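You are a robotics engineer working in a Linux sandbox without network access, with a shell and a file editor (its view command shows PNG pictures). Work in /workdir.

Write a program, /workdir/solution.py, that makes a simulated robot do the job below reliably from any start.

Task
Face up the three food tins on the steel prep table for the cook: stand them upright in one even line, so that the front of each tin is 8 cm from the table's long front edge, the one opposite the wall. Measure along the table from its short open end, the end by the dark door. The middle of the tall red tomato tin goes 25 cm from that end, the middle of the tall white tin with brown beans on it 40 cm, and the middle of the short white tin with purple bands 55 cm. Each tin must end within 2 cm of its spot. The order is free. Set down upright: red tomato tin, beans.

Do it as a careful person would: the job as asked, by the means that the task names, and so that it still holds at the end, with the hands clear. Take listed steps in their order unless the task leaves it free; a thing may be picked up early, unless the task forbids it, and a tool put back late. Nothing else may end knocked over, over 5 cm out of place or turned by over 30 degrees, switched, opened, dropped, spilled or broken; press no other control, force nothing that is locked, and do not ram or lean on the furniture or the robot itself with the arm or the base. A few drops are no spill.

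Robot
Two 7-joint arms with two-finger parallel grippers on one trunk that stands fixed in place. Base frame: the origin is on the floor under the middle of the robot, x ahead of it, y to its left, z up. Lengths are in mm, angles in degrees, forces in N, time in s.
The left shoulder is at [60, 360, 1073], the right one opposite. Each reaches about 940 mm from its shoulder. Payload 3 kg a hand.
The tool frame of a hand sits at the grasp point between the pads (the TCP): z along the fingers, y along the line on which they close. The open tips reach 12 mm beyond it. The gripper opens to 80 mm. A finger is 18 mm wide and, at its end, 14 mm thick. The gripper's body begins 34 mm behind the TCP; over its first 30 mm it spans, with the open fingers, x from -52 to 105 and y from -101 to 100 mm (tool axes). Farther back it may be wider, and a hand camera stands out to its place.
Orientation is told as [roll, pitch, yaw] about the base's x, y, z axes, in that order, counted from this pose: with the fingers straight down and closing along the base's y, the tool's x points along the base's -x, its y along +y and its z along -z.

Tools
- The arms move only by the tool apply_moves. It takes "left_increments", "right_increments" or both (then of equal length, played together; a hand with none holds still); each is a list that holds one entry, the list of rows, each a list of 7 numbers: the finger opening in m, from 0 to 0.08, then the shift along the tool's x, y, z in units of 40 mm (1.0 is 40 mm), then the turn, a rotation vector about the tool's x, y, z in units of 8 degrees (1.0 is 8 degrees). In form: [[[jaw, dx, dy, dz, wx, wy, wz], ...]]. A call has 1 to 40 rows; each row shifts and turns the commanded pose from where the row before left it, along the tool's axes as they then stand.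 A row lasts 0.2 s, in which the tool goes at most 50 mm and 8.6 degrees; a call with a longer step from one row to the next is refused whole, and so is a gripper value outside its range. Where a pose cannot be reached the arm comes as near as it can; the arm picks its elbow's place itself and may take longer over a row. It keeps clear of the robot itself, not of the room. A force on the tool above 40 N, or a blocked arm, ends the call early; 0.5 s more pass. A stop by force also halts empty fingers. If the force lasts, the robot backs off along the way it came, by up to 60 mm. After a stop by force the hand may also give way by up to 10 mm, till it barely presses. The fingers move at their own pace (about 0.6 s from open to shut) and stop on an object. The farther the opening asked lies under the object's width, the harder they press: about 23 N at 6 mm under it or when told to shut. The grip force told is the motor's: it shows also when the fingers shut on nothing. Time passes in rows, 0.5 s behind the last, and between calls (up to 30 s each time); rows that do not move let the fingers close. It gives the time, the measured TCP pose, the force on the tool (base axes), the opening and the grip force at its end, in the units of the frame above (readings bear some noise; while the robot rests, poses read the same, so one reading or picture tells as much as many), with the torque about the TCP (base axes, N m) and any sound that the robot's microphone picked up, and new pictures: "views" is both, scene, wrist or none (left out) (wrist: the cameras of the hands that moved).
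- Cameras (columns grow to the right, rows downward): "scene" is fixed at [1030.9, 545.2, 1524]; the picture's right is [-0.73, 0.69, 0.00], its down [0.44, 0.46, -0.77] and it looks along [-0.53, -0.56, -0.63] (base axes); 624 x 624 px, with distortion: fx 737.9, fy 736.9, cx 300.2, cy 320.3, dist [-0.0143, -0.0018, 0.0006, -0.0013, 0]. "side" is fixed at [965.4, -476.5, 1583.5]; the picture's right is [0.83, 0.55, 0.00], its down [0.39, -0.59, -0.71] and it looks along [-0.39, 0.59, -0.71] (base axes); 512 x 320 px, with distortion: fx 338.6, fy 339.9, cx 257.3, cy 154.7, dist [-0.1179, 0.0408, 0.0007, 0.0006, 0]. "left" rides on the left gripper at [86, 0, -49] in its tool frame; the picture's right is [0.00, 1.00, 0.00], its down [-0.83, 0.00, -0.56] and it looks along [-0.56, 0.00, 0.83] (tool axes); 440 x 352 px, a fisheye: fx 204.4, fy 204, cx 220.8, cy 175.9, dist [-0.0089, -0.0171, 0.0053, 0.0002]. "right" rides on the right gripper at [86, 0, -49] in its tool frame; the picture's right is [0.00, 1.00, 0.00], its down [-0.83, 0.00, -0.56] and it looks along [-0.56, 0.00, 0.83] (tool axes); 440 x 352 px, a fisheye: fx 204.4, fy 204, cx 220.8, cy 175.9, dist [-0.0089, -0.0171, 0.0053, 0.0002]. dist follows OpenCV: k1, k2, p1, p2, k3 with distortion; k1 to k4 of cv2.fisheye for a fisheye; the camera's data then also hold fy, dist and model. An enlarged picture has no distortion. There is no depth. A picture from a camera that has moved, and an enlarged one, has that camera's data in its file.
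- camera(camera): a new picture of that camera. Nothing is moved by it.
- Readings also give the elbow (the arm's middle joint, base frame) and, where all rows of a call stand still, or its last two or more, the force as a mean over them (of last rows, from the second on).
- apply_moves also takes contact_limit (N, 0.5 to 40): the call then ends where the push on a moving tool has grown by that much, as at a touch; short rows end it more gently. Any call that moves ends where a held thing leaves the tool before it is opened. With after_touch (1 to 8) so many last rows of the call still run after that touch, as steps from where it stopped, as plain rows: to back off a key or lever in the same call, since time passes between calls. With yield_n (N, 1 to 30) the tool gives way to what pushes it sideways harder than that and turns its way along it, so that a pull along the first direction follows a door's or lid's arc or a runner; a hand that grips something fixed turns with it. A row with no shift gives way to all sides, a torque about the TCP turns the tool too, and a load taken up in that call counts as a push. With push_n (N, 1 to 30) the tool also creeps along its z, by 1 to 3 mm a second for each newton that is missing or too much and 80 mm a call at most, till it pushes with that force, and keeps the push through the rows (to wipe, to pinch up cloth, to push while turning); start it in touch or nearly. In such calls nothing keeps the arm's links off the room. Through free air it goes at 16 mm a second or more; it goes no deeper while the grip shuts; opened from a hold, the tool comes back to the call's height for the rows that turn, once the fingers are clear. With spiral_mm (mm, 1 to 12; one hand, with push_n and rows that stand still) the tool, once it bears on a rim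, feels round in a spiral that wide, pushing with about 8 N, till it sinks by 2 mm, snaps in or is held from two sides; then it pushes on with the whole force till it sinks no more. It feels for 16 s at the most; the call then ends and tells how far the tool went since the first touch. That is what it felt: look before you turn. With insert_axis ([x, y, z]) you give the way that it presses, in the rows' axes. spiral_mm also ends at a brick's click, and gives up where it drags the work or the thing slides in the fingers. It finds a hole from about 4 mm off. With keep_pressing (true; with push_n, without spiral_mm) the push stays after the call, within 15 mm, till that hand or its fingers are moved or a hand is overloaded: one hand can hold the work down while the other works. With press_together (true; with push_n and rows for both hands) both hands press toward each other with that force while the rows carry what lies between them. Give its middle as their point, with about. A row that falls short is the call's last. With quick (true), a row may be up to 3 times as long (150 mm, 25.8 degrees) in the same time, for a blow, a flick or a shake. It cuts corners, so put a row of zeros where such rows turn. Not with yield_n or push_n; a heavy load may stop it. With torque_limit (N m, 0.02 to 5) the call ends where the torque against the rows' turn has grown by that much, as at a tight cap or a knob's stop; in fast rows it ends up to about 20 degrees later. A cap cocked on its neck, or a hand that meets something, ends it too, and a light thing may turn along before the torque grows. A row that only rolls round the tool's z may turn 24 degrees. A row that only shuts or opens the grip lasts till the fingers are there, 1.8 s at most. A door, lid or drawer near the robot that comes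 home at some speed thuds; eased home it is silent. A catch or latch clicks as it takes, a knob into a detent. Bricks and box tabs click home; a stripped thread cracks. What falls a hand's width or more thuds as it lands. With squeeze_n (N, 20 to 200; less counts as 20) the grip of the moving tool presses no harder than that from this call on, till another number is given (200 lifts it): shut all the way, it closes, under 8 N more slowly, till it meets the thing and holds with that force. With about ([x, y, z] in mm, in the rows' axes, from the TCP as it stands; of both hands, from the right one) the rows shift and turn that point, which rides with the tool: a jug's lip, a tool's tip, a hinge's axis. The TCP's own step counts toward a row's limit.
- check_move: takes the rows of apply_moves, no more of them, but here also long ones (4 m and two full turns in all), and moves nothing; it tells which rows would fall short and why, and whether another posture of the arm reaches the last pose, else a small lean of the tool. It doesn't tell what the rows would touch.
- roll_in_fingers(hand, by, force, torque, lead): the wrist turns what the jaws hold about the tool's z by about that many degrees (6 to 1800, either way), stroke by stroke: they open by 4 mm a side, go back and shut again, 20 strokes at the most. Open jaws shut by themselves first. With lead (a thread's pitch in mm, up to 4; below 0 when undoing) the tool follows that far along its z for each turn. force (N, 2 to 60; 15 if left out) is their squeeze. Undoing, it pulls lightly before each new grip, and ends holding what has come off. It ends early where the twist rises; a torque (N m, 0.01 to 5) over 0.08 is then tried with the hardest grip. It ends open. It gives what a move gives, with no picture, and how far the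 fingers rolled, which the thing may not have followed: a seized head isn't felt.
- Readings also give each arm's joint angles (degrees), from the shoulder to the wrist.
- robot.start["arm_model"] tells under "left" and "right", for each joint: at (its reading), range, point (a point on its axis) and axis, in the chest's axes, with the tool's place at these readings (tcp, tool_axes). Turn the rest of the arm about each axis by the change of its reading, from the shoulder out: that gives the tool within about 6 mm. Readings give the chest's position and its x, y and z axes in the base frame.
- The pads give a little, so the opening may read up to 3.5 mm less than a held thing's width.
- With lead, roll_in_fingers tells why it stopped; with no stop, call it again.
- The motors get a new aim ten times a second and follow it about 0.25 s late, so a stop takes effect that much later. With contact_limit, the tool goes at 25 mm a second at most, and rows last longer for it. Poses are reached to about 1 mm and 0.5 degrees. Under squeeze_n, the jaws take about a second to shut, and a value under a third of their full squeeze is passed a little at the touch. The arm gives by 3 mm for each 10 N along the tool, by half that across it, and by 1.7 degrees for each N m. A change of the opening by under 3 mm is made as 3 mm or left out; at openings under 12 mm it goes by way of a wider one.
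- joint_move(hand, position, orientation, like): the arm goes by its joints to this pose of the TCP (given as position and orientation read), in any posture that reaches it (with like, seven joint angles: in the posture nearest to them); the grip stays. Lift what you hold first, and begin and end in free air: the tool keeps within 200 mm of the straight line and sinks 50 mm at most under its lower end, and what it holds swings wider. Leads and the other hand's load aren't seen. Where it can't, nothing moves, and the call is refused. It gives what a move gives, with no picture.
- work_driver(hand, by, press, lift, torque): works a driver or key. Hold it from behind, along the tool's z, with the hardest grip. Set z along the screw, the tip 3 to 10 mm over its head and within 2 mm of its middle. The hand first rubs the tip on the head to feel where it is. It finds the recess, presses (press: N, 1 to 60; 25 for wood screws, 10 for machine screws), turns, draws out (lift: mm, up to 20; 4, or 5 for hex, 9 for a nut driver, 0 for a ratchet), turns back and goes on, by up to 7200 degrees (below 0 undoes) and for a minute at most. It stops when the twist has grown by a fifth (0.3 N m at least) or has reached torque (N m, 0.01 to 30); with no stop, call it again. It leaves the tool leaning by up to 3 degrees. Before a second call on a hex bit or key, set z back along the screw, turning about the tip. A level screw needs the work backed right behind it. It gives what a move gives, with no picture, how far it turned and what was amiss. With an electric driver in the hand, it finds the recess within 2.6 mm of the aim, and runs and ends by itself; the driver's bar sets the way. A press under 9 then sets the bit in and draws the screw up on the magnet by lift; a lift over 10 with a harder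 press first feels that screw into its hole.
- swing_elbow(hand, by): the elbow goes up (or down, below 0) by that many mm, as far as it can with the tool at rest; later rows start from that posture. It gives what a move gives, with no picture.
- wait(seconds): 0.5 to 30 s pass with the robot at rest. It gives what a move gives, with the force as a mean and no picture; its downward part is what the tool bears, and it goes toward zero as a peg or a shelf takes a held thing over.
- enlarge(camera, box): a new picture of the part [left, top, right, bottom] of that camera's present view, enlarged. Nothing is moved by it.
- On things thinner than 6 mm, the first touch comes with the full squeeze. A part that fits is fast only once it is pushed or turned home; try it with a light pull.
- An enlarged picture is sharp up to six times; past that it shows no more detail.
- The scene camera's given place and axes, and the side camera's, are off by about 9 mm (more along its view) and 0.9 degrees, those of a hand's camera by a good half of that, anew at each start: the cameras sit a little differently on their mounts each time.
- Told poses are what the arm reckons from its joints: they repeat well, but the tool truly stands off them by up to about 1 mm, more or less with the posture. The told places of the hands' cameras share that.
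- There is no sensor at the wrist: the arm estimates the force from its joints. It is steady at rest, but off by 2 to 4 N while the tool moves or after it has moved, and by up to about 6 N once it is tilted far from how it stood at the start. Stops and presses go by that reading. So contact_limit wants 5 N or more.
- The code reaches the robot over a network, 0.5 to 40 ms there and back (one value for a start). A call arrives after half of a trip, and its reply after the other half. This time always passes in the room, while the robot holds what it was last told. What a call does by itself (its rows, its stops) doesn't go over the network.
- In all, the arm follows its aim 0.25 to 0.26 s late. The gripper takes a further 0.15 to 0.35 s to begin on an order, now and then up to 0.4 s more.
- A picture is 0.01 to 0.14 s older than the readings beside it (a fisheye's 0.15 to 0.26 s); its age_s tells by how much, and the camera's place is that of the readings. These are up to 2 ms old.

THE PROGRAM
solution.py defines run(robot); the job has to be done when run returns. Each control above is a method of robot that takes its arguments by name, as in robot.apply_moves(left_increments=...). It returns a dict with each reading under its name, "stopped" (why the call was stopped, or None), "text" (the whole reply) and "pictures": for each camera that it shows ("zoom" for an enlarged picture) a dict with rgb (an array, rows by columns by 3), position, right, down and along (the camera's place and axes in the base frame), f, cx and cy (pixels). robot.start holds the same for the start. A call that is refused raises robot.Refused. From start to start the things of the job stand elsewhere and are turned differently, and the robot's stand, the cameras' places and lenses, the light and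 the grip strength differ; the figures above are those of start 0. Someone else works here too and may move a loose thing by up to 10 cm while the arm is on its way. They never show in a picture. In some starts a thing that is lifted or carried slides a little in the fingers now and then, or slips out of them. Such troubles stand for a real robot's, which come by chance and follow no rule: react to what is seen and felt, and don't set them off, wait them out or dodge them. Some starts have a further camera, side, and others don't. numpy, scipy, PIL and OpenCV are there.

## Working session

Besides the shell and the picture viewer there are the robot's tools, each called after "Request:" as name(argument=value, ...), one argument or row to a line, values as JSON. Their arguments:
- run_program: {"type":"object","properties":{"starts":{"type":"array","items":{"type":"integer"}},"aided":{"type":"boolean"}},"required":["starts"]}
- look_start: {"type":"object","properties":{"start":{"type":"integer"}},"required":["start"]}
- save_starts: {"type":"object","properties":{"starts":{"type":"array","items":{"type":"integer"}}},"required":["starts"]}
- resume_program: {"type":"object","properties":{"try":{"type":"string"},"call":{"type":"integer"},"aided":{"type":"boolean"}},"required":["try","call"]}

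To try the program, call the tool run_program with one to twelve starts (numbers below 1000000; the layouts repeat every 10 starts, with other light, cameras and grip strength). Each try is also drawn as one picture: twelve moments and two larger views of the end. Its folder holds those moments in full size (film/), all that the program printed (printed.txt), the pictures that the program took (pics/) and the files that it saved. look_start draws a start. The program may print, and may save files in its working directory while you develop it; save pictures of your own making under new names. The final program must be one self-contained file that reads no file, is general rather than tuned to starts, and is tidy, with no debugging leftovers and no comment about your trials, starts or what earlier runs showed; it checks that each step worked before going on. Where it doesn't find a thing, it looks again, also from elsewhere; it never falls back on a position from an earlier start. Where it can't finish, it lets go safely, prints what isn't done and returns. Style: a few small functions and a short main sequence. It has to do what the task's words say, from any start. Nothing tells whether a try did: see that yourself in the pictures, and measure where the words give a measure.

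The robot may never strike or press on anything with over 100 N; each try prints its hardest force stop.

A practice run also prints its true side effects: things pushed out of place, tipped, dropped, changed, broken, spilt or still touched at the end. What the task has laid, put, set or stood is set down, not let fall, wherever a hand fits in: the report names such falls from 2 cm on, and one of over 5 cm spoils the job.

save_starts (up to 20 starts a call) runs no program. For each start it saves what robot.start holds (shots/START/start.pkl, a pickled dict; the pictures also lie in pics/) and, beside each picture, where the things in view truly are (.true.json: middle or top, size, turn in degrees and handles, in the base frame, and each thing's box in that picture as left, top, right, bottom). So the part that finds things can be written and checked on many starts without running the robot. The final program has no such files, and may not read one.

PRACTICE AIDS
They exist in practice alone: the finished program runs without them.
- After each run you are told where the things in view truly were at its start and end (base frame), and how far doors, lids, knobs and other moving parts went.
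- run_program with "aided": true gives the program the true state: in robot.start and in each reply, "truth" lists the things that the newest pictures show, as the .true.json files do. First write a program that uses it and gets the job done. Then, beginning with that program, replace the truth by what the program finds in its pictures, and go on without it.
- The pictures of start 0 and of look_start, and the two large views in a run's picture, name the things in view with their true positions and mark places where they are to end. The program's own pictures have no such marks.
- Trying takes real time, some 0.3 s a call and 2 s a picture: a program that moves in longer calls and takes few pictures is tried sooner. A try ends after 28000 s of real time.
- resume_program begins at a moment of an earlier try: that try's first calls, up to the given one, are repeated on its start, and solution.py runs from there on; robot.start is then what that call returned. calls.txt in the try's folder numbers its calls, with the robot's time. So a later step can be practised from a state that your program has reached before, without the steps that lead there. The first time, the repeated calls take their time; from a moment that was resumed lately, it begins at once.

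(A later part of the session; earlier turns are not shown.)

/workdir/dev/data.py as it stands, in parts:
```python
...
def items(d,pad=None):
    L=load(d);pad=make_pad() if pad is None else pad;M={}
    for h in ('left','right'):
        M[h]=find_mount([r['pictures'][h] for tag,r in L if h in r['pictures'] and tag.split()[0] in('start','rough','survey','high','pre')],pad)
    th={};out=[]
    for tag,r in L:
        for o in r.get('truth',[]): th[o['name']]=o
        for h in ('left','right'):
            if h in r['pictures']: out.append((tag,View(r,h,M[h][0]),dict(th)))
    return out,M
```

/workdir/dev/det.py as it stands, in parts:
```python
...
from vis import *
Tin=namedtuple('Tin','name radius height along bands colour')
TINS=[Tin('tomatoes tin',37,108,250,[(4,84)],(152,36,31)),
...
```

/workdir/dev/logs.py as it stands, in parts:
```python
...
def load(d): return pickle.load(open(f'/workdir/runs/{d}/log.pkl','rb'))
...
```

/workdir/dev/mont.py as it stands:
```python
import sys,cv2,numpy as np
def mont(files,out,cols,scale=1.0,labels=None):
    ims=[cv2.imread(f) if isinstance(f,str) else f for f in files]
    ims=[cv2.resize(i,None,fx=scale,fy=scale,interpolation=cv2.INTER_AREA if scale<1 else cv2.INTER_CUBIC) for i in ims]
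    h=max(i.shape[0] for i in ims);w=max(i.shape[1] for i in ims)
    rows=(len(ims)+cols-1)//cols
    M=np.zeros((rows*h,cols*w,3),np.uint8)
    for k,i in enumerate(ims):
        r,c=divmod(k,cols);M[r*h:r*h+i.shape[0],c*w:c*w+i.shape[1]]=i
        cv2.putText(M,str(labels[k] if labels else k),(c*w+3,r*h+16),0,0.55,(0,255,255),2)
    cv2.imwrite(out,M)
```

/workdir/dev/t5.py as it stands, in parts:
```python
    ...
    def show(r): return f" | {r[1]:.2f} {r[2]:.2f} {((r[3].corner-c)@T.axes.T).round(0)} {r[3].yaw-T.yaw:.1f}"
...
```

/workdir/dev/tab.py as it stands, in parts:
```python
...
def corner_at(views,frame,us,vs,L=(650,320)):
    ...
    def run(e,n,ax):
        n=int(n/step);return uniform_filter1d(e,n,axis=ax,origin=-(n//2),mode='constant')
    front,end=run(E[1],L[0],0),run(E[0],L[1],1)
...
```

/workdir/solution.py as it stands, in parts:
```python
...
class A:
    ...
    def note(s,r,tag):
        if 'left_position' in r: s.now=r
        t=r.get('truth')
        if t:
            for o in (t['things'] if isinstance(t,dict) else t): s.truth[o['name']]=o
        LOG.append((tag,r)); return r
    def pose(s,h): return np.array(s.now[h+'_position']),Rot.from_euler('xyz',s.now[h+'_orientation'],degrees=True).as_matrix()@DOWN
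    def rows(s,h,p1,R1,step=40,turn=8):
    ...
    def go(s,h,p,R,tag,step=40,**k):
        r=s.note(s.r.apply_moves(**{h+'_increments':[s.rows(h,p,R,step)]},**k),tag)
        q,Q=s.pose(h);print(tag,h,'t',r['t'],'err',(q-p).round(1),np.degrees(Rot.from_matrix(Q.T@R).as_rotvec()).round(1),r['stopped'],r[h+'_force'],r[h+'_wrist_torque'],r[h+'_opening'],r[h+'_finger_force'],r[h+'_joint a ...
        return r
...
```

```bash
cd /workdir/dev; cat > core.py <<'E'
"""Line up three food tins along the front edge of the steel prep table.

The hand cameras find the table's corner, the tins and the things around them. Each tin is
taken from above, carried low over the table and set down by touch. Lengths are in mm and
angles in degrees.
"""
from collections import namedtuple
from itertools import product

import cv2
import numpy as np
from scipy import ndimage
from scipy.spatial.transform import Rotation

# along: the spot's distance from the open end; bands: heights of the label's coloured parts
Tin = namedtuple('Tin', 'name radius height along bands colour')
TINS = (Tin('tomato tin', 37, 108, 250, ((4, 84),), (152, 36, 31)),
        Tin('bean tin', 37, 108, 400, ((4, 13), (95.5, 103.5)), (63, 39, 26)),
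        Tin('short tin', 31, 62, 550, ((5, 10), (53.5, 57.5)), (64, 37, 80)))
FRONT_GAP = 80
GOOD_ENOUGH = 9
ATTEMPTS = 20

TABLE_Z, TRAVEL_Z, SURVEY_Z, PARK_Z = 860, 1080, 1130, 1250
HOVER, LIFT = 35, 25
OPEN, SHUT = 0.08, 0.0
CELL = 5

# In the tool frame: the camera's drawn place and its axes (right, down, along), the outline
# of one open finger pad as that camera sees it, and points on the fingers and the body.
MOUNT = np.array([86., 0, -49])
CAMERA_AXES = np.array([[0, 1, 0], [-0.827, 0, -0.562], [-0.562, 0, 0.827]]).T
PAD = np.array([[9.7, -47.2, 7.9], [6.7, -38.4, 9.9], [4.9, -37.7, 7.4], [2.9, -35.8, 5.5],
                [-0.3, -35.8, 0.1], [-0.7, -37.0, -1.7], [-2.3, -36.7, -4.1],
                [-4.3, -37.3, -8.0], [-2.0, -43.7, -9.3], [4.8, -50.3, -3.1]])
HAND_POINTS = np.array(
    [(x, s * y, z) for x in (-10, 10) for s in (-1, 1) for y, z in ((54, 12), (62, -5), (80, -20))]
    + [(x, y, -34) for x in np.linspace(-52, 105, 6) for y in np.linspace(-101, 101, 7)])


class Trouble(Exception):
    """A step did not work out."""


def norm(x):
    return np.linalg.norm(x, axis=-1)


def square(reach, step, dimensions=2):
    """A regular grid of offsets about the origin."""
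    line = np.arange(-reach, reach + step / 2, step)
    return np.stack(np.meshgrid(*[line] * dimensions, indexing='ij'), -1).reshape(-1, dimensions)


def facing(yaw, tilt=0):
    """Tool axes with the fingers down, turned to yaw and leaning outward by tilt."""
    angles = np.stack(np.broadcast_arrays(yaw, 180 - tilt), -1)
    return Rotation.from_euler('ZY', angles, degrees=True).as_matrix()


# ---------------------------------------------------------------- pictures

def to_pixels(picture, rays):
    """Pixels of rays given in the fisheye's own axes."""
    side = np.hypot(rays[..., 0], rays[..., 1]) + 1e-9
    angle = np.arctan2(side, rays[..., 2])
    scale = angle * np.polyval([*picture['dist'][::-1], 1], angle * angle) / side
    return np.stack([picture['cx'] + picture['f'] * scale * rays[..., 0],
                     picture['cy'] + picture['fy'] * scale * rays[..., 1]], -1)


def sample(image, pixels):
    """The image's values at any array of pixels."""
    flat = pixels.reshape(-1, 2).astype(np.float32)
    block = np.resize(flat, (len(flat) // 1024 + 1, 1024, 2))
    values = cv2.remap(image, block, None, cv2.INTER_LINEAR, borderMode=cv2.BORDER_REPLICATE)
    channels = image.shape[2:]
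    return values.reshape(-1, *channels)[:len(flat)].reshape(pixels.shape[:-1] + channels)


def find_mount(pictures):
    """The camera's true place on the hand, from where it sees the dark open finger pads."""
    greys = [cv2.GaussianBlur(p['rgb'].mean(2, dtype=np.float32), (0, 0), 0.8) for p in pictures]
    image = np.log(np.max(greys, 0) + 20)
    sides = np.roll(PAD, -1, 0) - PAD
    outward = np.cross(sides, CAMERA_AXES[:, 2])
    outward *= 0.6 / norm(outward)[:, None]
    outline = np.array([[PAD + t * sides + s * outward for t in (0.2, 0.5, 0.8)] for s in (1, -1)])
    outline = np.concatenate([outline, outline * [1, -1, 1]], 1).reshape(2, 1, -1, 3)
    mount = MOUNT
    for offsets in (square(12, 1, 3) * [1, 1, 1.5], square(2, 0.5, 3), square(0.6, 0.15, 3)):
        tried = mount + offsets @ CAMERA_AXES.T
        outer, inner = sample(image, to_pixels(pictures[0], (outline - tried[:, None]) @ CAMERA_AXES))
        mount = tried[np.tanh(2 * (outer - inner)).mean(1).argmax()]
    return mount


class View:
    """One picture of a hand's camera: its colours, its edges and where it was taken."""

    def __init__(self, hand, picture):
        self.hand, self.picture = hand, picture
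        self.position, self.axes = hand.position, hand.axes
        self.colours = np.log(picture['rgb'].astype(np.float32) + 12)
        smooth = cv2.GaussianBlur(self.colours, (0, 0), 0.7)
        dy, dx = np.gradient(smooth, axis=(0, 1))
        tensor = np.stack([dx * dx - dy * dy, 2 * dx * dy, dx * dx + dy * dy], -1).mean(2)
        tensor = cv2.GaussianBlur(tensor, (0, 0), 1.0)
        self.edges = tensor / (tensor[..., 2:] + 0.02 ** 2)

    @property
    def eye(self):
        return self.position + self.axes @ self.hand.mount

    def project(self, points):
        """Pixels of points, and whether each is in the picture and not behind the hand."""
        rays = (points - self.eye) @ self.axes
        pixels = to_pixels(self.picture, rays @ CAMERA_AXES)
        share = self.hand.mount[0] / np.maximum(-rays[..., 0], 1e-6)
        y, z = (self.hand.mount[i] + share * rays[..., i] for i in (1, 2))
        hidden = (share < 1) & ((z < -20) | (z < 17) & (abs(abs(y) - 69) < 36))
        height, width = self.colours.shape[:2]
        off = pixels - (width / 2, height / 2)
        return pixels, ~hidden & (norm(off) < width / 2 - 5) & (abs(off[..., 1]) < height / 2 - 3)

    def follows(self, curves):
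        """How well the picture's edges run along each group of curves, 1 at best."""
        pixels, seen = self.project(curves)
        dx, dy = np.moveaxis(np.gradient(pixels, axis=-2), -1, 0)
        edges = sample(self.edges, pixels)
        match = (dy * dy - dx * dx) * edges[..., 0] - 2 * dx * dy * edges[..., 1]
        return (seen * match / (dx * dx + dy * dy + 1e-9)).mean((-2, -1))


# ---------------------------------------------------------------- the table

class Table(namedtuple('Table', 'corner yaw')):
    """The table top: u runs from the open end, v (at yaw) from the front edge inward."""

    @property
    def axes(self):
        sin, cos = np.sin(np.radians(self.yaw)), np.cos(np.radians(self.yaw))
        return np.array([[sin, -cos, 0], [cos, sin, 0], [0, 0, 1]])

    def point(self, u, v, height=0):
        return self.corner + np.stack(np.broadcast_arrays(u, v, height), -1) @ self.axes

    def local(self, points):
        return (points - self.corner) @ self.axes.T

    def spot(self, tin):
        return self.point(tin.along, FRONT_GAP + tin.radius)


def fit_corner(views, guess, us, vs):
    """The best corner at the guess's yaw: grey steel inside both edges, browner floor outside."""
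    points = guess.point(us[:, None], vs)
    steps, weights = np.zeros((2, len(us), len(vs))), 1e-9
    for view in views:
        pixels, seen = view.project(points)
        steel = sample(view.colours, pixels) @ [-1, 0, 2]
        weight = ndimage.minimum_filter(seen, 5) / (norm(points - view.eye) / 300) ** 4
        steps += weight * np.tanh([ndimage.gaussian_filter(steel, (1.3, 2), (1, 0)) / 0.06,
                                   ndimage.gaussian_filter(steel, (2, 1.3), (0, 1)) / 0.06])
        weights = weights + weight
    long, short = (int(length / (us[1] - us[0])) for length in (600, 280))
    end = ndimage.uniform_filter1d(steps[0] / weights, short, 1, mode='constant', origin=-(short // 2))
    front = ndimage.uniform_filter1d(steps[1] / weights, long, 0, mode='constant', origin=-(long // 2))
    i, j = np.unravel_index((front + end).argmax(), front.shape)
    return (front[i, j] + end[i, j]) / 2, Table(points[i, j], guess.yaw)


def fit_table(views, guess, turns, us, vs):
    """The table that fits the views best, or None if its edges don't show clearly."""
    fits = [fit_corner(views, Table(guess.corner, guess.yaw + turn), us, vs) for turn in turns]
    score, table = max(fits, key=lambda fit: fit[0])
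    return table if score > 0.65 else None


def locate_table(hands):
    """Look down from high up, from further places if need be, for the table's corner."""
    views, grid = [], np.arange(-700, 700, 8.)
    for x, y in ((520, 250), (380, 300), (620, 400)):
        for hand in hands:
            hand.travel(np.array([x, hand.side * y, PARK_Z]), facing(0, -15))
            views.append(hand.look())
        table = fit_table(views, Table(np.array([550, 100, TABLE_Z]), 0), range(-70, 71, 2), grid, grid)
        if table:
            return table
    raise Trouble('the table was not found')


def map_clutter(views, table):
    """Heights of what stands on the table: places that lie on an edge in every view of them."""
    u, v, height = np.ogrid[0:1200:CELL, 0:450:CELL, 20:200:CELL]
    points = table.point(u, v, height)
    count, solid = 0, True
    for view in views:
        pixels, seen = view.project(points)
        count = count + seen
        solid = solid & (~seen | (sample(view.edges, pixels)[..., 2] > 0.5))
    return (height * (solid & (count >= 3))).max(2) * 0


# ---------------------------------------------------------------- the tins

SPREAD = np.linspace(-1, 1, 12)


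def on_tin(view, bases, radius, angle, height):
    """Points of upright cylinders on the bases, with the angle counted from the camera's side."""
    x, y, _ = (view.eye - bases).T
    angle = angle + np.arctan2(y, x)[:, None, None]
    offsets = np.broadcast_arrays(radius * np.cos(angle), radius * np.sin(angle), height)
    return bases[:, None, None] + np.stack(offsets, -1)


def side_angle(view, tin, bases):
    """Half the angle of the tin's side that the camera sees."""
    distance = norm((view.eye - bases)[:, :2])
    return np.arccos(tin.radius / np.maximum(distance, tin.radius))[:, None, None]


def shape_match(view, tin, bases):
    """How well the rim, the lid's rings, the label's bands and the two flanks show."""
    halves = 1.44 * SPREAD + [[0], [np.pi]]
    side, label = side_angle(view, tin, bases), tin.radius - 0.7
    rings = tin.radius * np.array([[0.55], [0.55], [0.77], [0.77]])
    parts = ((tin.radius, halves, tin.height),
             (rings, np.tile(halves, (2, 1)), tin.height - 2),
             (label, 0.85 * side * SPREAD, np.reshape(tin.bands, (-1, 1))),
             (label, side * [[-1], [1]], tin.height * (0.5 + 0.4 * SPREAD)))
    return np.array([view.follows(on_tin(view, bases, *part)) for part in parts])


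def label_match(view, tin, base):
    """How much of the tin's own colour its bands show against the rest of the label."""
    heights, bases = np.arange(2., tin.height + 1, 2), base[None]
    angles = 0.75 * side_angle(view, tin, bases) * SPREAD
    pixels, _ = view.project(on_tin(view, bases, tin.radius - 0.7, angles, heights[:, None])[0])
    hue = np.log(np.add(tin.colour, 12))
    hue -= hue.mean()
    tint = sample(view.colours, pixels).mean(1) @ hue / (hue @ hue)
    banded = np.any([(heights > low - 5) & (heights < high + 5) for low, high in tin.bands], 0)
    return 2 * (tint[banded] - np.median(tint[~banded])).sum() / np.diff(tin.bands).sum()


def find_tin(view, tin, near, reach):
    """The score and the base of the tin if the view shows it within reach of a place."""
    bases = [*near[:2], TABLE_Z] + square(reach, 3.5) @ np.eye(2, 3)
    scores = shape_match(view, tin, bases).mean(0).reshape(round(len(bases) ** 0.5), -1)
    peaks = np.where(scores == ndimage.maximum_filter(scores, 7), scores, 0).ravel()
    found = []
    for base in bases[np.argsort(-peaks)[:6]]:
        for step in (1.2, 0.3):
            tried = base + square(3 * step, step) @ np.eye(2, 3)
            match = shape_match(view, tin, tried)
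            best = match.mean(0).argmax()
            base, rim, shape = tried[best], match[0, best], match[:, best].mean()
        label = label_match(view, tin, base)
        if rim > 0.5 and shape > 0.5 and label > 0.15:
            found.append((shape + 0.3 * min(label, 0.4), base))
    return max(found, key=lambda find: find[0], default=None)


def held_base(view, tin, expected):
    """Where the base of the held tin truly is."""
    bases = expected + square(15, 2.5, 3) * [0.8, 0.4, 1] - [0, 0, 12.5]
    return bases[shape_match(view, tin, bases).mean(0).argmax()]


class Scene:
    """What is known of the table and of the things on it."""

    def __init__(self, hands):
        self.hands, self.places, self.surveys = hands, {}, 0
        self.table = self.clutter = None

    def view_from(self, u, v, table):
        position = table.point(u, v, SURVEY_Z - TABLE_Z)
        hand = min(self.hands, key=lambda hand: norm(position - hand.shoulder))
        out = position - hand.shoulder
        hand.travel(hand.shoulder + out * min(1, 690 / norm(out)), facing(table.yaw, -10))
        return hand.look()

    def survey(self):
        """Look along the table from a zigzag of places, which differs from one time to the next."""
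        table = self.table or locate_table(self.hands)
        shift, self.surveys = 50 * (self.surveys % 3), self.surveys + 1
        views = [self.view_from(60 + shift + 150 * i, 110 + 100 * (i % 2), table) for i in range(7)]
        above = [view for view in views if table.local(view.eye)[1] > 0]
        self.table = self.table or fit_table(above, table, np.arange(-4, 4.1, 0.25),
                                             np.arange(-70, 670, 2.), np.arange(-70, 350, 2.))
        if not self.table:
            raise Trouble("the table's edges did not show clearly")
        self.places, self.clutter = {}, map_clutter(views, self.table)
        for tin in TINS:
            found = [find for view in views if (find := find_tin(view, tin, view.position, 250))]
            if found:
                self.places[tin] = max(found, key=lambda find: find[0])[1]
                self.clutter[self.footprint(tin, 12)] = 0

    def footprint(self, tin, margin=0):
        cells = CELL * np.moveaxis(np.indices(self.clutter.shape), 0, -1)
        return norm(cells - self.table.local(self.places[tin])[:2]) < tin.radius + margin

    def track(self, view, tin):
        """Measure the tin anew; where the view doesn't show it, look from around its last place."""
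        u, v, _ = self.table.local(self.places[tin])
        found = find_tin(view, tin, self.places[tin], 130)
        if found:
            self.places[tin] = found[1]
            return True
        for du, dv in ((0, -60), (-150, 0), (150, 0)):
            found = find_tin(self.view_from(u + du, v + dv, self.table), tin, self.places[tin], 160)
            if found:
                self.places[tin] = found[1]
                return False
        del self.places[tin]
        return False

    def notice_moves(self, view, but):
        """Whether the view shows one of the other tins somewhere new."""
        moved = False
        for tin in set(self.places) - {but}:
            found = find_tin(view, tin, self.places[tin], 130)
            if found and norm(found[1] - self.places[tin]) > 20:
                self.places[tin], moved = found[1], True
        return moved

    def misplaced(self):
        return [tin for tin in TINS if tin not in self.places
                or norm(self.places[tin] - self.table.spot(tin)) > GOOD_ENOUGH]

    def clearance(self, but):
        """A function that gives the distance from points to all things but one tin."""
        heights = self.clutter
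        for tin in set(self.places) - {but}:
            heights = np.maximum(heights, tin.height * self.footprint(tin))
        room = ndimage.distance_transform_edt(heights[..., None] <= np.arange(0, 240, CELL), CELL)

        def distance(points):
            cells = np.moveaxis(self.table.local(points) / CELL, -1, 0)
            return ndimage.map_coordinates(room, cells, order=1, mode='nearest')
        return distance


# ---------------------------------------------------------------- the arms

class Hand:
    """One arm with its gripper and its camera."""

    def __init__(self, robot, name, side):
        self.robot, self.name, self.side = robot, name, side
        self.shoulder = np.array([60, 360 * side, 1073])
        self.home = np.array([300, 480 * side, PARK_Z])
        self.jaw, self.other = OPEN, None
        self.mount, self.pictures = MOUNT, [robot.start['pictures'][name]]
        self.read(robot.start)

    def read(self, reply):
        turn = Rotation.from_euler('xyz', reply[self.name + '_orientation'], degrees=True)
        self.axes = turn.as_matrix() @ facing(0)
        self.position = np.array(reply[self.name + '_position'])
        self.opening = reply[self.name + '_opening']

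    def step(self, position, axes=None, speed=200, **options):
        """Go in a straight line; return why the robot stopped early, if it did."""
        shift = position - self.position
        turn = Rotation.from_matrix(self.axes.T @ (self.axes if axes is None else axes)).as_rotvec()
        count = int(min(40, max(norm(shift) / (0.2 * speed), np.degrees(norm(turn)) / 8) + 1))
        rows = []
        for i in range(count):
            now = self.axes @ Rotation.from_rotvec(turn * i / count).as_matrix()
            rows.append([self.jaw, *(shift @ now / count / 40).tolist(),
                         *(np.degrees(turn) / count / 8).tolist()])
        reply = self.robot.apply_moves(**{self.name + '_increments': [rows]}, **options)
        self.read(reply)
        return reply['stopped']

    def move(self, position, axes=None, **options):
        """Go in a straight line and make sure of getting there."""
        stopped = self.step(position, axes, **options)
        if stopped or norm(position - self.position) > 8:
            raise Trouble(stopped or f'the {self.name} hand fell short')

    def rise(self, height=TRAVEL_Z):
        if self.position[2] < height - 10:
            self.move(np.array([*self.position[:2], height]), speed=125)

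    def park(self):
        if norm(self.position - self.home) > 20:
            self.rise()
            self.move(self.home, facing(0))

    def travel(self, position, axes):
        """Go over the things on the table, with the other hand out of the way."""
        self.other.park()
        self.rise()
        self.move(position, axes)

    def grip(self, jaw):
        self.jaw = jaw
        self.step(self.position)

    def look(self):
        self.read(self.robot.wait(seconds=0.5))
        picture = self.robot.camera(camera=self.name)['pictures'][self.name]
        if self.jaw == OPEN and self.opening > 79:
            self.pictures.append(picture)
            self.mount = find_mount(self.pictures)
        return View(self, picture)

    def reaches(self, positions, axes):
        """Whether the wrist stays within the arm's length at these poses."""
        fingers = axes[..., 2]
        flange = positions - 207 * fingers - self.shoulder
        along = (flange * fingers).sum(-1)
        across = np.sqrt(norm(flange) ** 2 - along ** 2)
        return np.hypot(along, across - 88) < 700

    def heading(self, place):
        return np.degrees(np.arctan2(*(place - self.shoulder)[1::-1]))


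# ---------------------------------------------------------------- planning

Plan = namedtuple('Plan', 'cost hand tilt hold first_yaw last_yaw goal')


def crowding(distances):
    """A cost that grows as the nearest thing comes closer than 25 mm."""
    squeeze = np.maximum(25 - distances, 0) ** 2 / 10
    return squeeze.max(-1) + squeeze.mean(-1)


def pose_cost(hand, positions, axes, distance):
    points = positions[..., None, :] + HAND_POINTS @ np.swapaxes(axes, -1, -2)
    return np.where(hand.reaches(positions, axes), crowding(distance(points)), np.inf)


def plan_grasp(hand, tin, tilt, start, goal, distance):
    """The hand's best turn at the start and at the goal for one lean."""
    lean = np.radians(tilt)
    hold = np.array([0, 0, tin.height + 3 - (30 - tin.radius * np.sin(lean)) / np.cos(lean)])
    turns, cost, yaws = np.arange(-90, 91, 7.5), 0.7 * tilt, []
    for place in (start, goal):
        axes = facing(hand.heading(place) + turns, tilt)
        costs = pose_cost(hand, place + hold, axes, distance) + 0.05 * abs(turns)
        costs[~hand.reaches(np.array([*place[:2], TRAVEL_Z]), axes)] = np.inf
        cost += costs.min() + norm(place - hand.shoulder) / 100
        yaws.append(hand.heading(place) + turns[costs.argmin()])
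    return Plan(cost, hand, tilt, hold, *yaws, goal)


def plan_route(scene, tin, plan, distance):
    """Poses of the held tin's base, by way of the lane along the table that has the most room."""
    start, routes = scene.places[tin], []
    first, last = scene.table.local(start)[0], scene.table.local(plan.goal)[0]
    around = tin.radius * facing(np.arange(0, 360, 15))[:, :, 0]
    for lane, a, b in product(range(55, 260, 10), (0, 0.2, 0.4), (0.6, 0.8, 1)):
        vias = scene.table.point(first + np.array([a, b]) * (last - first), lane)
        corners = np.array([start, *vias, plan.goal])
        marks = np.cumsum([0, *norm(np.diff(corners, axis=0))]) + 1e-3 * np.arange(4)
        shares = np.linspace(0, 1, 40)
        bases = np.stack([np.interp(shares * marks[-1], marks, x) for x in corners.T], -1) + [0, 0, LIFT]
        axes = facing(plan.first_yaw + shares * (plan.last_yaw - plan.first_yaw), plan.tilt)
        costs = pose_cost(plan.hand, bases + plan.hold, axes, distance)
        costs += 2 * crowding(distance(bases[:, None] + around))
        routes.append((costs.max() + 3 * costs.mean() + marks[-1] / 20, corners, marks))
    _, corners, marks = min(routes, key=lambda route: route[0])
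    stops = np.concatenate([np.linspace(a, b, int((b - a) / 110) + 2)[1:]
                            for a, b in zip(marks, marks[1:]) if b - a > 1] or [marks[-1:]])
    bases = np.stack([np.interp(stops, marks, x) for x in corners.T], -1) + [0, 0, LIFT]
    return zip(bases, facing(np.interp(stops, marks[[0, -1]], [plan.first_yaw, plan.last_yaw]), plan.tilt))


def way_stations(scene, tin):
    """Places off the other tins' spots where a tin can wait, the nearest to its own spot first."""
    table = scene.table
    places = [table.point(u, v) for u in range(175, 800, 50) for v in (100, 160, 220)]
    taken = np.array([scene.places[tin]] + [table.spot(other) for other in TINS])
    return sorted((place for place in places if norm(taken - place).min() > 100),
                  key=lambda place: norm(place - table.spot(tin)))


def choose_move(scene):
    """The next tin and its plan: to its spot if one can get there, else to a way station."""
    tins = [tin for tin in scene.misplaced() if tin in scene.places]
    options = [(tin, scene.table.spot(tin)) for tin in tins]
    options += [(tin, place) for tin in tins for place in way_stations(scene, tin)]
    distances = {}
    for tin, goal in options:
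        distance = distances[tin] = distances.get(tin) or scene.clearance(but=tin)
        plan = min((plan_grasp(hand, tin, tilt, scene.places[tin], goal, distance)
                    for hand in scene.hands for tilt in range(0, 31, 5)), key=lambda plan: plan.cost)
        if np.isfinite(plan.cost) and distance(goal + [0, 0, LIFT]) > tin.radius + 8:
            return tin, plan, distance
    raise Trouble('no tin can be moved')


# ---------------------------------------------------------------- handling a tin

def line_up(scene, tin, plan):
    """Hover over the tin until a fresh picture shows it centred between the fingers."""
    hand, planned = plan.hand, scene.places[tin]
    axes = facing(plan.first_yaw, plan.tilt)
    hand.travel(np.array([*planned[:2], TRAVEL_Z]), axes)
    for _ in range(5):
        aim = scene.places[tin]
        hand.move(aim + [0, 0, tin.height + HOVER], axes, contact_limit=10)
        view = hand.look()
        if (not scene.track(view, tin) or norm(scene.places[tin] - planned) > 15
                or scene.notice_moves(view, but=tin)):
            raise Trouble('things are not where they were')
        if aim is not planned and norm(scene.places[tin] - aim) < 1.5:
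            return
    raise Trouble('the tin does not keep still')


def check_grip(hand, tin):
    if abs(hand.opening - 2 * tin.radius) > 4:
        raise Trouble('the tin is not in the fingers')


def carry(scene, tin, plan, distance):
    """Carry the tin in short legs, and see after each that it still sits firmly."""
    hand = plan.hand
    route = [(scene.places[tin] + [0, 0, LIFT], hand.axes), *plan_route(scene, tin, plan, distance)]
    for i, (base, axes) in enumerate(route):
        try:
            hand.move(base + plan.hold, axes, speed=100 if i else 50)
        finally:
            scene.places[tin] = np.array([*hand.position[:2], TABLE_Z])
        check_grip(hand, tin)
        view = hand.look()
        if held_base(view, tin, base)[2] < TABLE_Z + LIFT / 2:
            raise Trouble('the tin slides in the fingers')
        if scene.notice_moves(view, but=tin):
            raise Trouble('another tin has been moved')


def let_go(hand, tin, plan):
    """Lower whatever the hand holds till the table bears it, open, and rise clear of it."""
    if hand.jaw == SHUT:
        floor = np.array([*hand.position[:2], TABLE_Z + plan.hold[2] - 8])
        if hand.opening > 20:
            hand.step(floor, speed=15, contact_limit=6)
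        hand.grip(OPEN)
    hand.rise(TABLE_Z + tin.height + HOVER)


def move_tin(scene, tin, plan, distance):
    hand = plan.hand
    line_up(scene, tin, plan)
    try:
        hand.move(scene.places[tin] + plan.hold, contact_limit=8)
        hand.grip(SHUT)
        check_grip(hand, tin)
        carry(scene, tin, plan, distance)
    finally:
        let_go(hand, tin, plan)
        scene.track(hand.look(), tin)


def all_in_line(scene):
    """Check the finished line in fresh pictures."""
    for tin in TINS:
        if tin in scene.places:
            scene.track(scene.view_from(tin.along + 100, 110, scene.table), tin)
    return not scene.misplaced()


def run(robot):
    left, right = hands = Hand(robot, 'left', 1), Hand(robot, 'right', -1)
    left.other, right.other = right, left
    scene = Scene(hands)
    for hand in hands:
        hand.rise(PARK_Z)
    for _ in range(ATTEMPTS):
        try:
            if len(scene.places) < len(TINS):
                scene.survey()
            if scene.misplaced():
                move_tin(scene, *choose_move(scene))
            if not scene.misplaced() and all_in_line(scene):
                break
        except (Trouble, robot.Refused) as trouble:
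            print('Trying again:', trouble)
    for hand in hands:
        hand.park()
    undone = [tin.name for tin in scene.misplaced()]
    print('Not in place: ' + ', '.join(undone) if undone else 'All three tins stand in line.')
E
cat > harness.py <<'E'


# ---- development harness
import pickle, traceback, time
_run = run
class _Spy:
    def __init__(s, r): s.r = r; s.Refused = r.Refused; s.start = r.start; s.log = [('start', {}, r.start, [])]
    def __getattr__(s, n):
        def call(**k):
            out = getattr(s.r, n)(**k)
            s.log.append((n, k, out, [f.name for f in traceback.extract_stack()][-7:-1])); return out
        return call
NOTES = []
_choose = choose_move
def choose_move(scene):
    tin, plan, d = _choose(scene)
    NOTES.append(dict(n=len(SPY.log), table=tuple(scene.table), places={t.name: p for t, p in scene.places.items()}, clutter=scene.clutter, tin=tin.name, plan=(plan.cost, plan.hand.name, plan.tilt, plan.hold, plan.first_yaw, plan.last_yaw, plan.goal), mounts=[h.mount for h in scene.hands]))
    print(tin.name, plan.hand.name, plan.tilt, round(plan.cost))
    return tin, plan, d
def run(robot):
    global SPY
    SPY = _Spy(robot)
    try: _run(SPY)
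    finally: pickle.dump((SPY.log, NOTES), open('log.pkl', 'wb'))
E
cat core.py harness.py > ../solution.py; python -c "
import core,numpy as np
print(core.facing(0).round(2)); print(core.facing(30,20).round(3))
from scipy.spatial.transform import Rotation as Rot
print((Rot.from_euler('ZY',[30,-20],degrees=True).as_matrix()@np.diag([-1.,1,-1])).round(3))"
```

```text
[[-1.  0.  0.]
 [ 0.  1.  0.]
 [-0.  0. -1.]]
[[-0.814 -0.5    0.296]
 [-0.47   0.866  0.171]
 [-0.342  0.    -0.94 ]]
[[-0.814 -0.5    0.296]
 [-0.47   0.866  0.171]
 [-0.342  0.    -0.94 ]]
```

Request:
run_program(
  starts=[20,21],
  aided=true,
)

```text
start 20: the program crashed; ended at 46 s after 33 calls; force stops 0; side effects: none; picture: runs/005_start20/film.png
truly, at the start (base frame, mm): tomatoes tin middle [736.0, -96.0, 914.0], turned -155.0 degrees; front of the prep table top [705.0, -300.0, 860.0], turned -90.0 degrees; fava beans tin middle [823.0, 143.0, 914.0], turned 115.0 degrees; tea milk tin middle [679.0, -232.0, 891.0], turned 93.0 degrees; steel tumbler middle [900.0, 300.0, 910.0], turned -90.0 degrees; yoghurt jug middle [909.0, 437.0, 940.0], turned -150.0 degrees
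truly, at the end (base frame, mm): tomatoes tin middle [736.0, -96.0, 914.0], turned -155.0 degrees; front of the prep table top [705.0, -300.0, 860.0], turned -90.0 degrees; fava beans tin middle [823.0, 143.0, 914.0], turned 115.0 degrees; tea milk tin middle [679.0, -232.0, 891.0], turned 93.0 degrees; dough ball middle [919.0, -448.0, 882.0]; dough ball middle [920.0, -383.0, 881.0]; tea glass middle [890.0, -565.0, 901.0], turned -90.0 degrees; steel side plate middle [940.0, -415.0, 868.0], turned -90.0 degrees; dough ball middle [977.0, -414.0, 882.0]; orange half middle [910.0, -650.0, 878.0], turned -10.0 degrees; orange half middle [980.0, -570.0, 878.0], turned -90.0 degrees; rolling board middle [960.0, -190.0, 875.0], turned -90.0 degrees
truly, parts that move: mixer speed knob turns from 0 (shut) to 135 (open) degrees: 0 at the start, 0 to 0 on the way, 0 at the end; roti maker switch turns from -8 (shut) to 8 (open) degrees: -8 at the start, -8 to -8 on the way, -8 at the end
Traceback (most recent call last):
  File "solution.py", line 616, in run
    try: _run(SPY)
         ~~~~^^^^^
  File "solution.py", line 585, in run
    move_tin(scene, *choose_move(scene))
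                     ~~~~~~~~~~~^^^^^^^
  File "solution.py", line 609, in choose_move
    tin, plan, d = _choose(scene)
                   ~~~~~~~^^^^^^^
  File "solution.py", line 497, in choose_move
    if np.isfinite(plan.cost) and distance(goal + [0, 0, LIFT]) > tin.radius + 8:
                                  ~~~~~~~~^^^^^^^^^^^^^^^^^^^^^
  File "solution.py", line 344, in distance
    return ndimage.map_coordinates(room, cells, order=1, mode='nearest')
           ~~~~~~~~~~~~~~~~~~~~~~~^^^^^^^^^^^^^^^^^^^^^^^^^^^^^^^^^^^^^^
RuntimeError: input and output rank must be > 0

start 21: the program crashed; ended at 41 s after 33 calls; force stops 0; side effects: none; picture: runs/005_start21/film.png
truly, at the start (base frame, mm): tomatoes tin middle [771.0, -43.0, 914.0], turned 167.0 degrees; front of the prep table top [923.0, -279.0, 860.0], turned -45.0 degrees; fava beans tin middle [666.0, 91.0, 914.0], turned -39.0 degrees; tea milk tin middle [851.0, -173.0, 891.0], turned -48.0 degrees; steel tumbler middle [636.0, 283.0, 910.0], turned -45.0 degrees; yoghurt jug middle [545.0, 386.0, 940.0], turned -105.0 degrees; roti maker switch middle [808.0, 182.0, 888.0], turned to -8.0 degrees (shut -8.0, open 8.0); mixer speed knob middle [696.0, 470.0, 922.0], turned to 0.0 degrees (shut 0.0, open 135.0); mixer jar middle [746.0, 520.0, 1083.0], turned -135.0 degrees; mixer jar lid middle [764.0, 537.0, 1187.0], turned -135.0 degrees; roti maker middle [925.0, 274.0, 902.0], turned -45.0 degrees; mixer grinder middle [764.0, 537.0, 939.0], turned -45.0 degrees
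truly, at the end (base frame, mm): tomatoes tin middle [771.0, -43.0, 914.0], turned 167.0 degrees; front of the prep table top [923.0, -279.0, 860.0], turned -45.0 degrees; fava beans tin middle [666.0, 91.0, 914.0], turned -39.0 degrees; tea milk tin middle [851.0, -173.0, 891.0], turned -48.0 degrees; yoghurt jug middle [545.0, 386.0, 940.0], turned -105.0 degrees
truly, parts that move: roti maker switch turns from -8 (shut) to 8 (open) degrees: -8 at the start, -8 to -8 on the way, -8 at the end; mixer speed knob turns from 0 (shut) to 135 (open) degrees: 0 at the start, 0 to 0 on the way, 0 at the end
Traceback (most recent call last):
  File "solution.py", line 616, in run
    try: _run(SPY)
         ~~~~^^^^^
  File "solution.py", line 585, in run
    move_tin(scene, *choose_move(scene))
                     ~~~~~~~~~~~^^^^^^^
  File "solution.py", line 609, in choose_move
    tin, plan, d = _choose(scene)
                   ~~~~~~~^^^^^^^
  File "solution.py", line 497, in choose_move
    if np.isfinite(plan.cost) and distance(goal + [0, 0, LIFT]) > tin.radius + 8:
                                  ~~~~~~~~^^^^^^^^^^^^^^^^^^^^^
  File "solution.py", line 344, in distance
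    return ndimage.map_coordinates(room, cells, order=1, mode='nearest')
           ~~~~~~~~~~~~~~~~~~~~~~~^^^^^^^^^^^^^^^^^^^^^^^^^^^^^^^^^^^^^^
RuntimeError: input and output rank must be > 0
```

```bash
cd /workdir/dev; sed -i 's/distance(goal + \[0, 0, LIFT\]) > tin.radius + 8/distance(goal + [[0, 0, LIFT]]) > tin.radius + 8/' core.py
cat > replay.py <<'E'
import pickle,numpy as np,cv2,core
from core import *
np.set_printoptions(precision=1,suppress=True,linewidth=190)
TN={'tomato tin':'tomatoes tin','bean tin':'fava beans tin','short tin':'tea milk tin'}
class FR:
    def __init__(s,start): s.start=start
def views(run):
    log,notes=pickle.load(open(f'/workdir/runs/{run}/log.pkl','rb'))
    H={n:Hand(FR(log[0][2]),n,s) for n,s in (('left',1),('right',-1))};out=[];th={}
    for i,(n,k,r,st) in enumerate(log):
        for o in r.get('truth',[]): th[o['name']]=o
        if 'left_position' in r:
            for h in H.values(): h.read(r)
        if n=='camera':
            h=H[k['camera']];p=r['pictures'][h.name]
            if h.opening>79: h.pictures.append(p)
            v=View(h,p);v.i=i;v.stack=st;v.truth=dict(th);v.opening=h.opening;v.npics=len(h.pictures);out.append(v)
    for h in H.values(): h.mount=find_mount(h.pictures)
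    T=None
    if 'front of the prep table' in th:
        t=th['front of the prep table'];a=np.radians(t['yaw']);u=np.array([np.cos(a),np.sin(a),0]);w=np.array([-u[1],u[0],0])
        T=Table(np.array(t['top'])-860*u-125*w,t['yaw']+90)
    return out,T,H,log,notes
E
cat > t7.py <<'E'
from replay import *
from mont import mont
ims=[];maps=[]
for run in ('005_start20','005_start21'):
    V,T,H,log,notes=views(run)
    S=[v for v in V if 'view_from' in v.stack]
    ims+=[v.picture['rgb'][...,::-1].copy() for v in S]+[np.zeros((352,440,3),np.uint8)]
    g=np.arange(-700,700,8.);r=fit_table(V[:2],Table(np.array([550,100,860]),0),range(-70,71,2),g,g)
    f=fit_table([v for v in S if r.local(v.eye)[1]>0],r,np.arange(-4,4.1,.25),np.arange(-70,670,2.),np.arange(-70,350,2.))
    print(T.local(r.corner),r.yaw-T.yaw,T.local(f.corner),f.yaw-T.yaw,[h.mount for h in H.values()])
    for tin in TINS:
        c=np.array(S[-1].truth[TN[tin.name]]['centre'])
        print(tin.name,[(round(float(x[0]),2),(x[1]-c)[:2]) if x else None for x in (find_tin(v,tin,v.position,250) for v in S)])
mont(ims,'m.png',4,1)
E
time python t7.py
```

```text
[9.  5.8 0. ] -2.0 [3.  1.7 0. ] 0.25 [array([ 78.4,   1. , -42.5]), array([ 87.5,   3.2, -54.5])]
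tomato tin [None, None, None, (0.79, array([0. , 1.4])), (0.62, array([-5.5, -4. ])), (0.82, array([ 0.6, -2.8])), None]
bean tin [None, (0.82, array([-2.5,  3.6])), (0.8, array([-2.8,  0.3])), (0.73, array([-5.1, -1. ])), None, None, None]
short tin [None, None, None, None, None, None, (0.62, array([ 0.8, -5.7]))]
[2.  2.9 0. ] -1.0 [4.  2.9 0. ] 0.0 [array([ 89.1,  -0.1, -50.9]), array([ 80.8,   0.7, -47.3])]
tomato tin [None, None, (0.7, array([-1.8,  1.1])), (0.82, array([2.8, 0.9])), (0.74, array([-2.9, -4.6])), None, None]
bean tin [None, (0.71, array([1.6, 1. ])), None, None, None, None, None]
short tin [None, None, None, None, (0.66, array([1.2, 1.5])), (0.62, array([ 2.2, -0.6])), None]
real	0m29.078s
user	0m27.893s
sys	0m1.600s
```

View /workdir/dev/m.png

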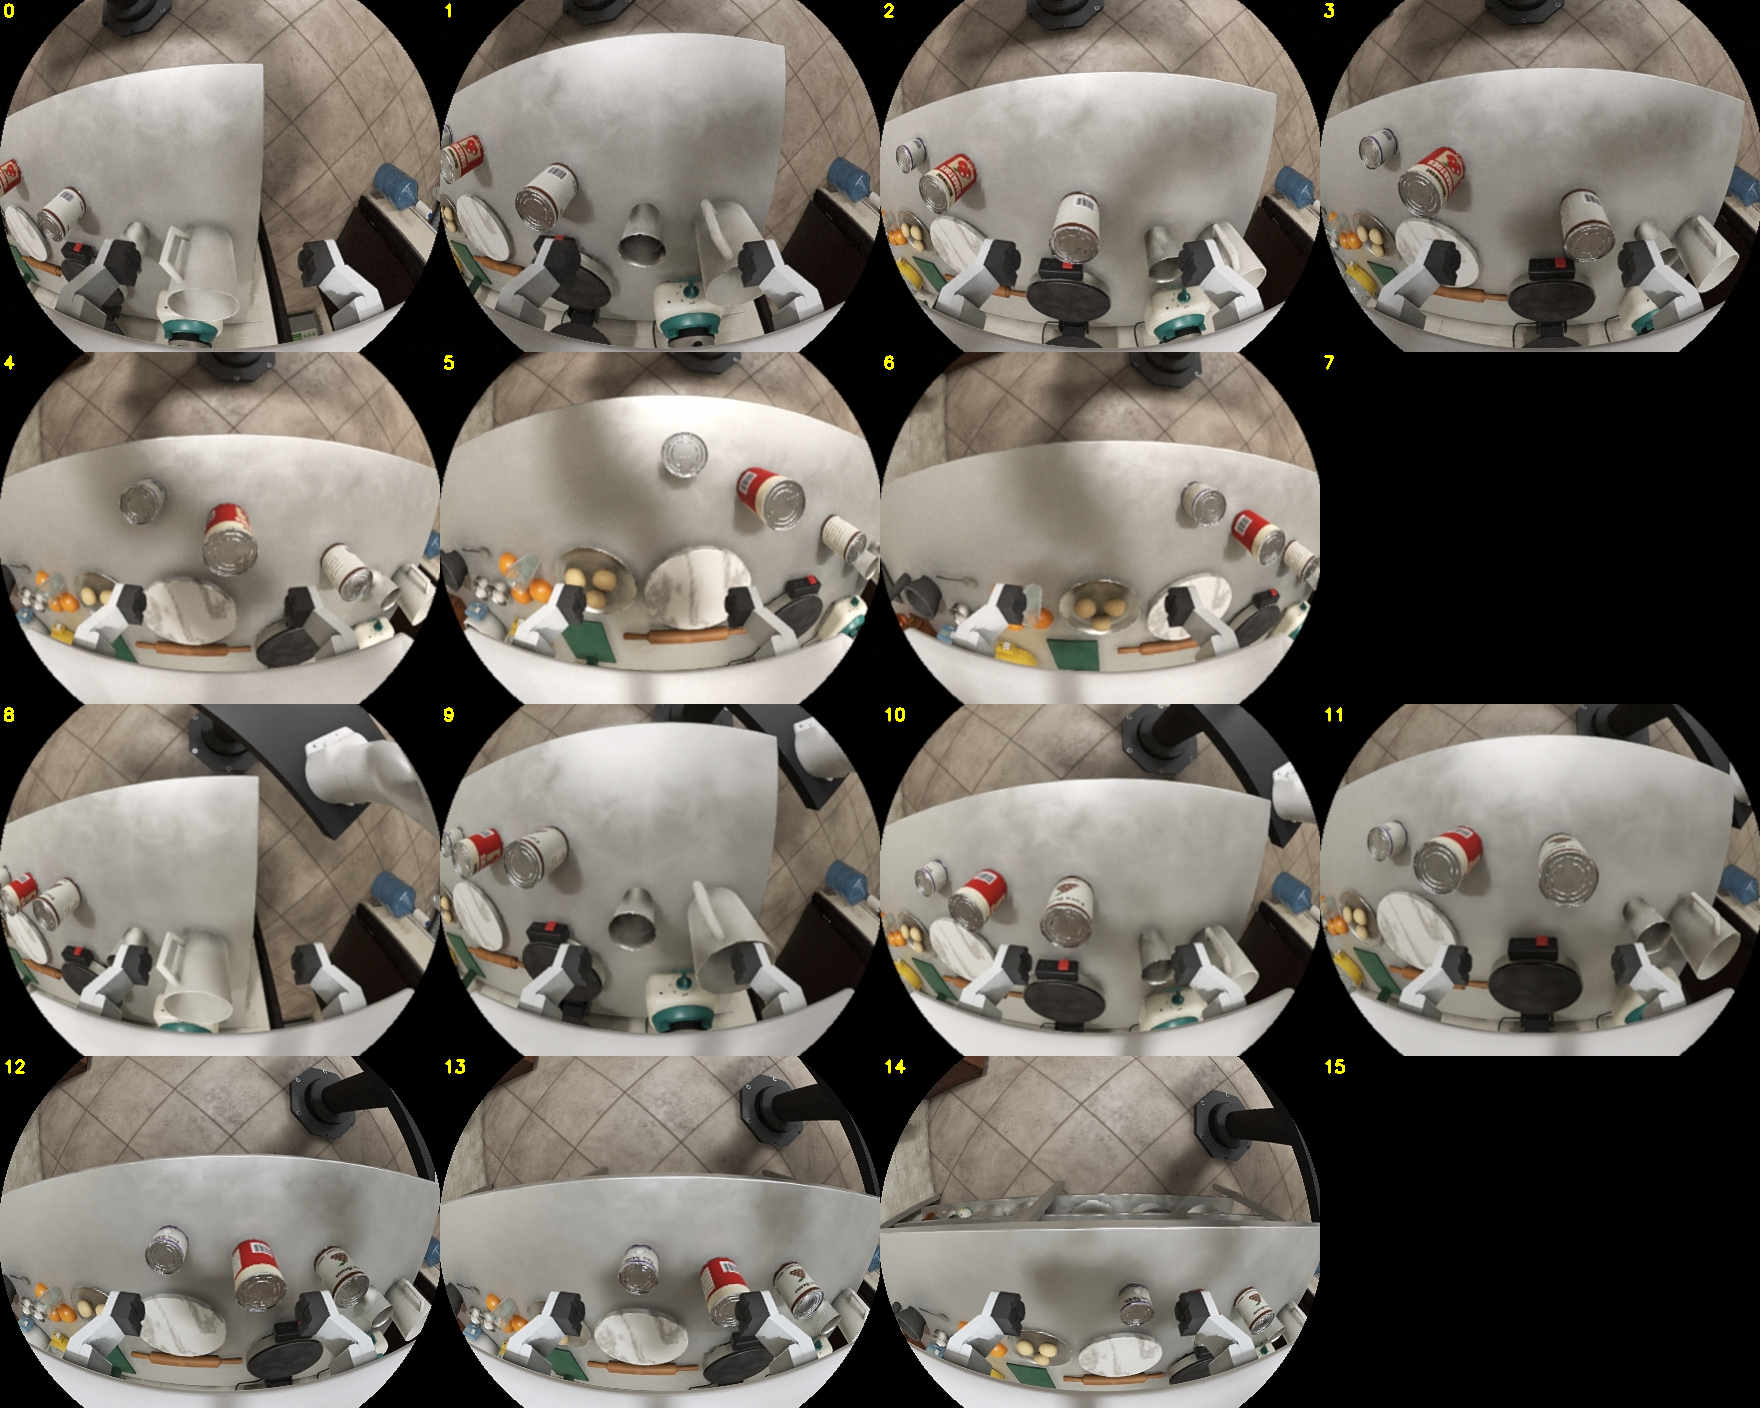

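```bash
cd /workdir/dev; cat core.py harness.py > ../solution.py
```

```text
(no output)
```

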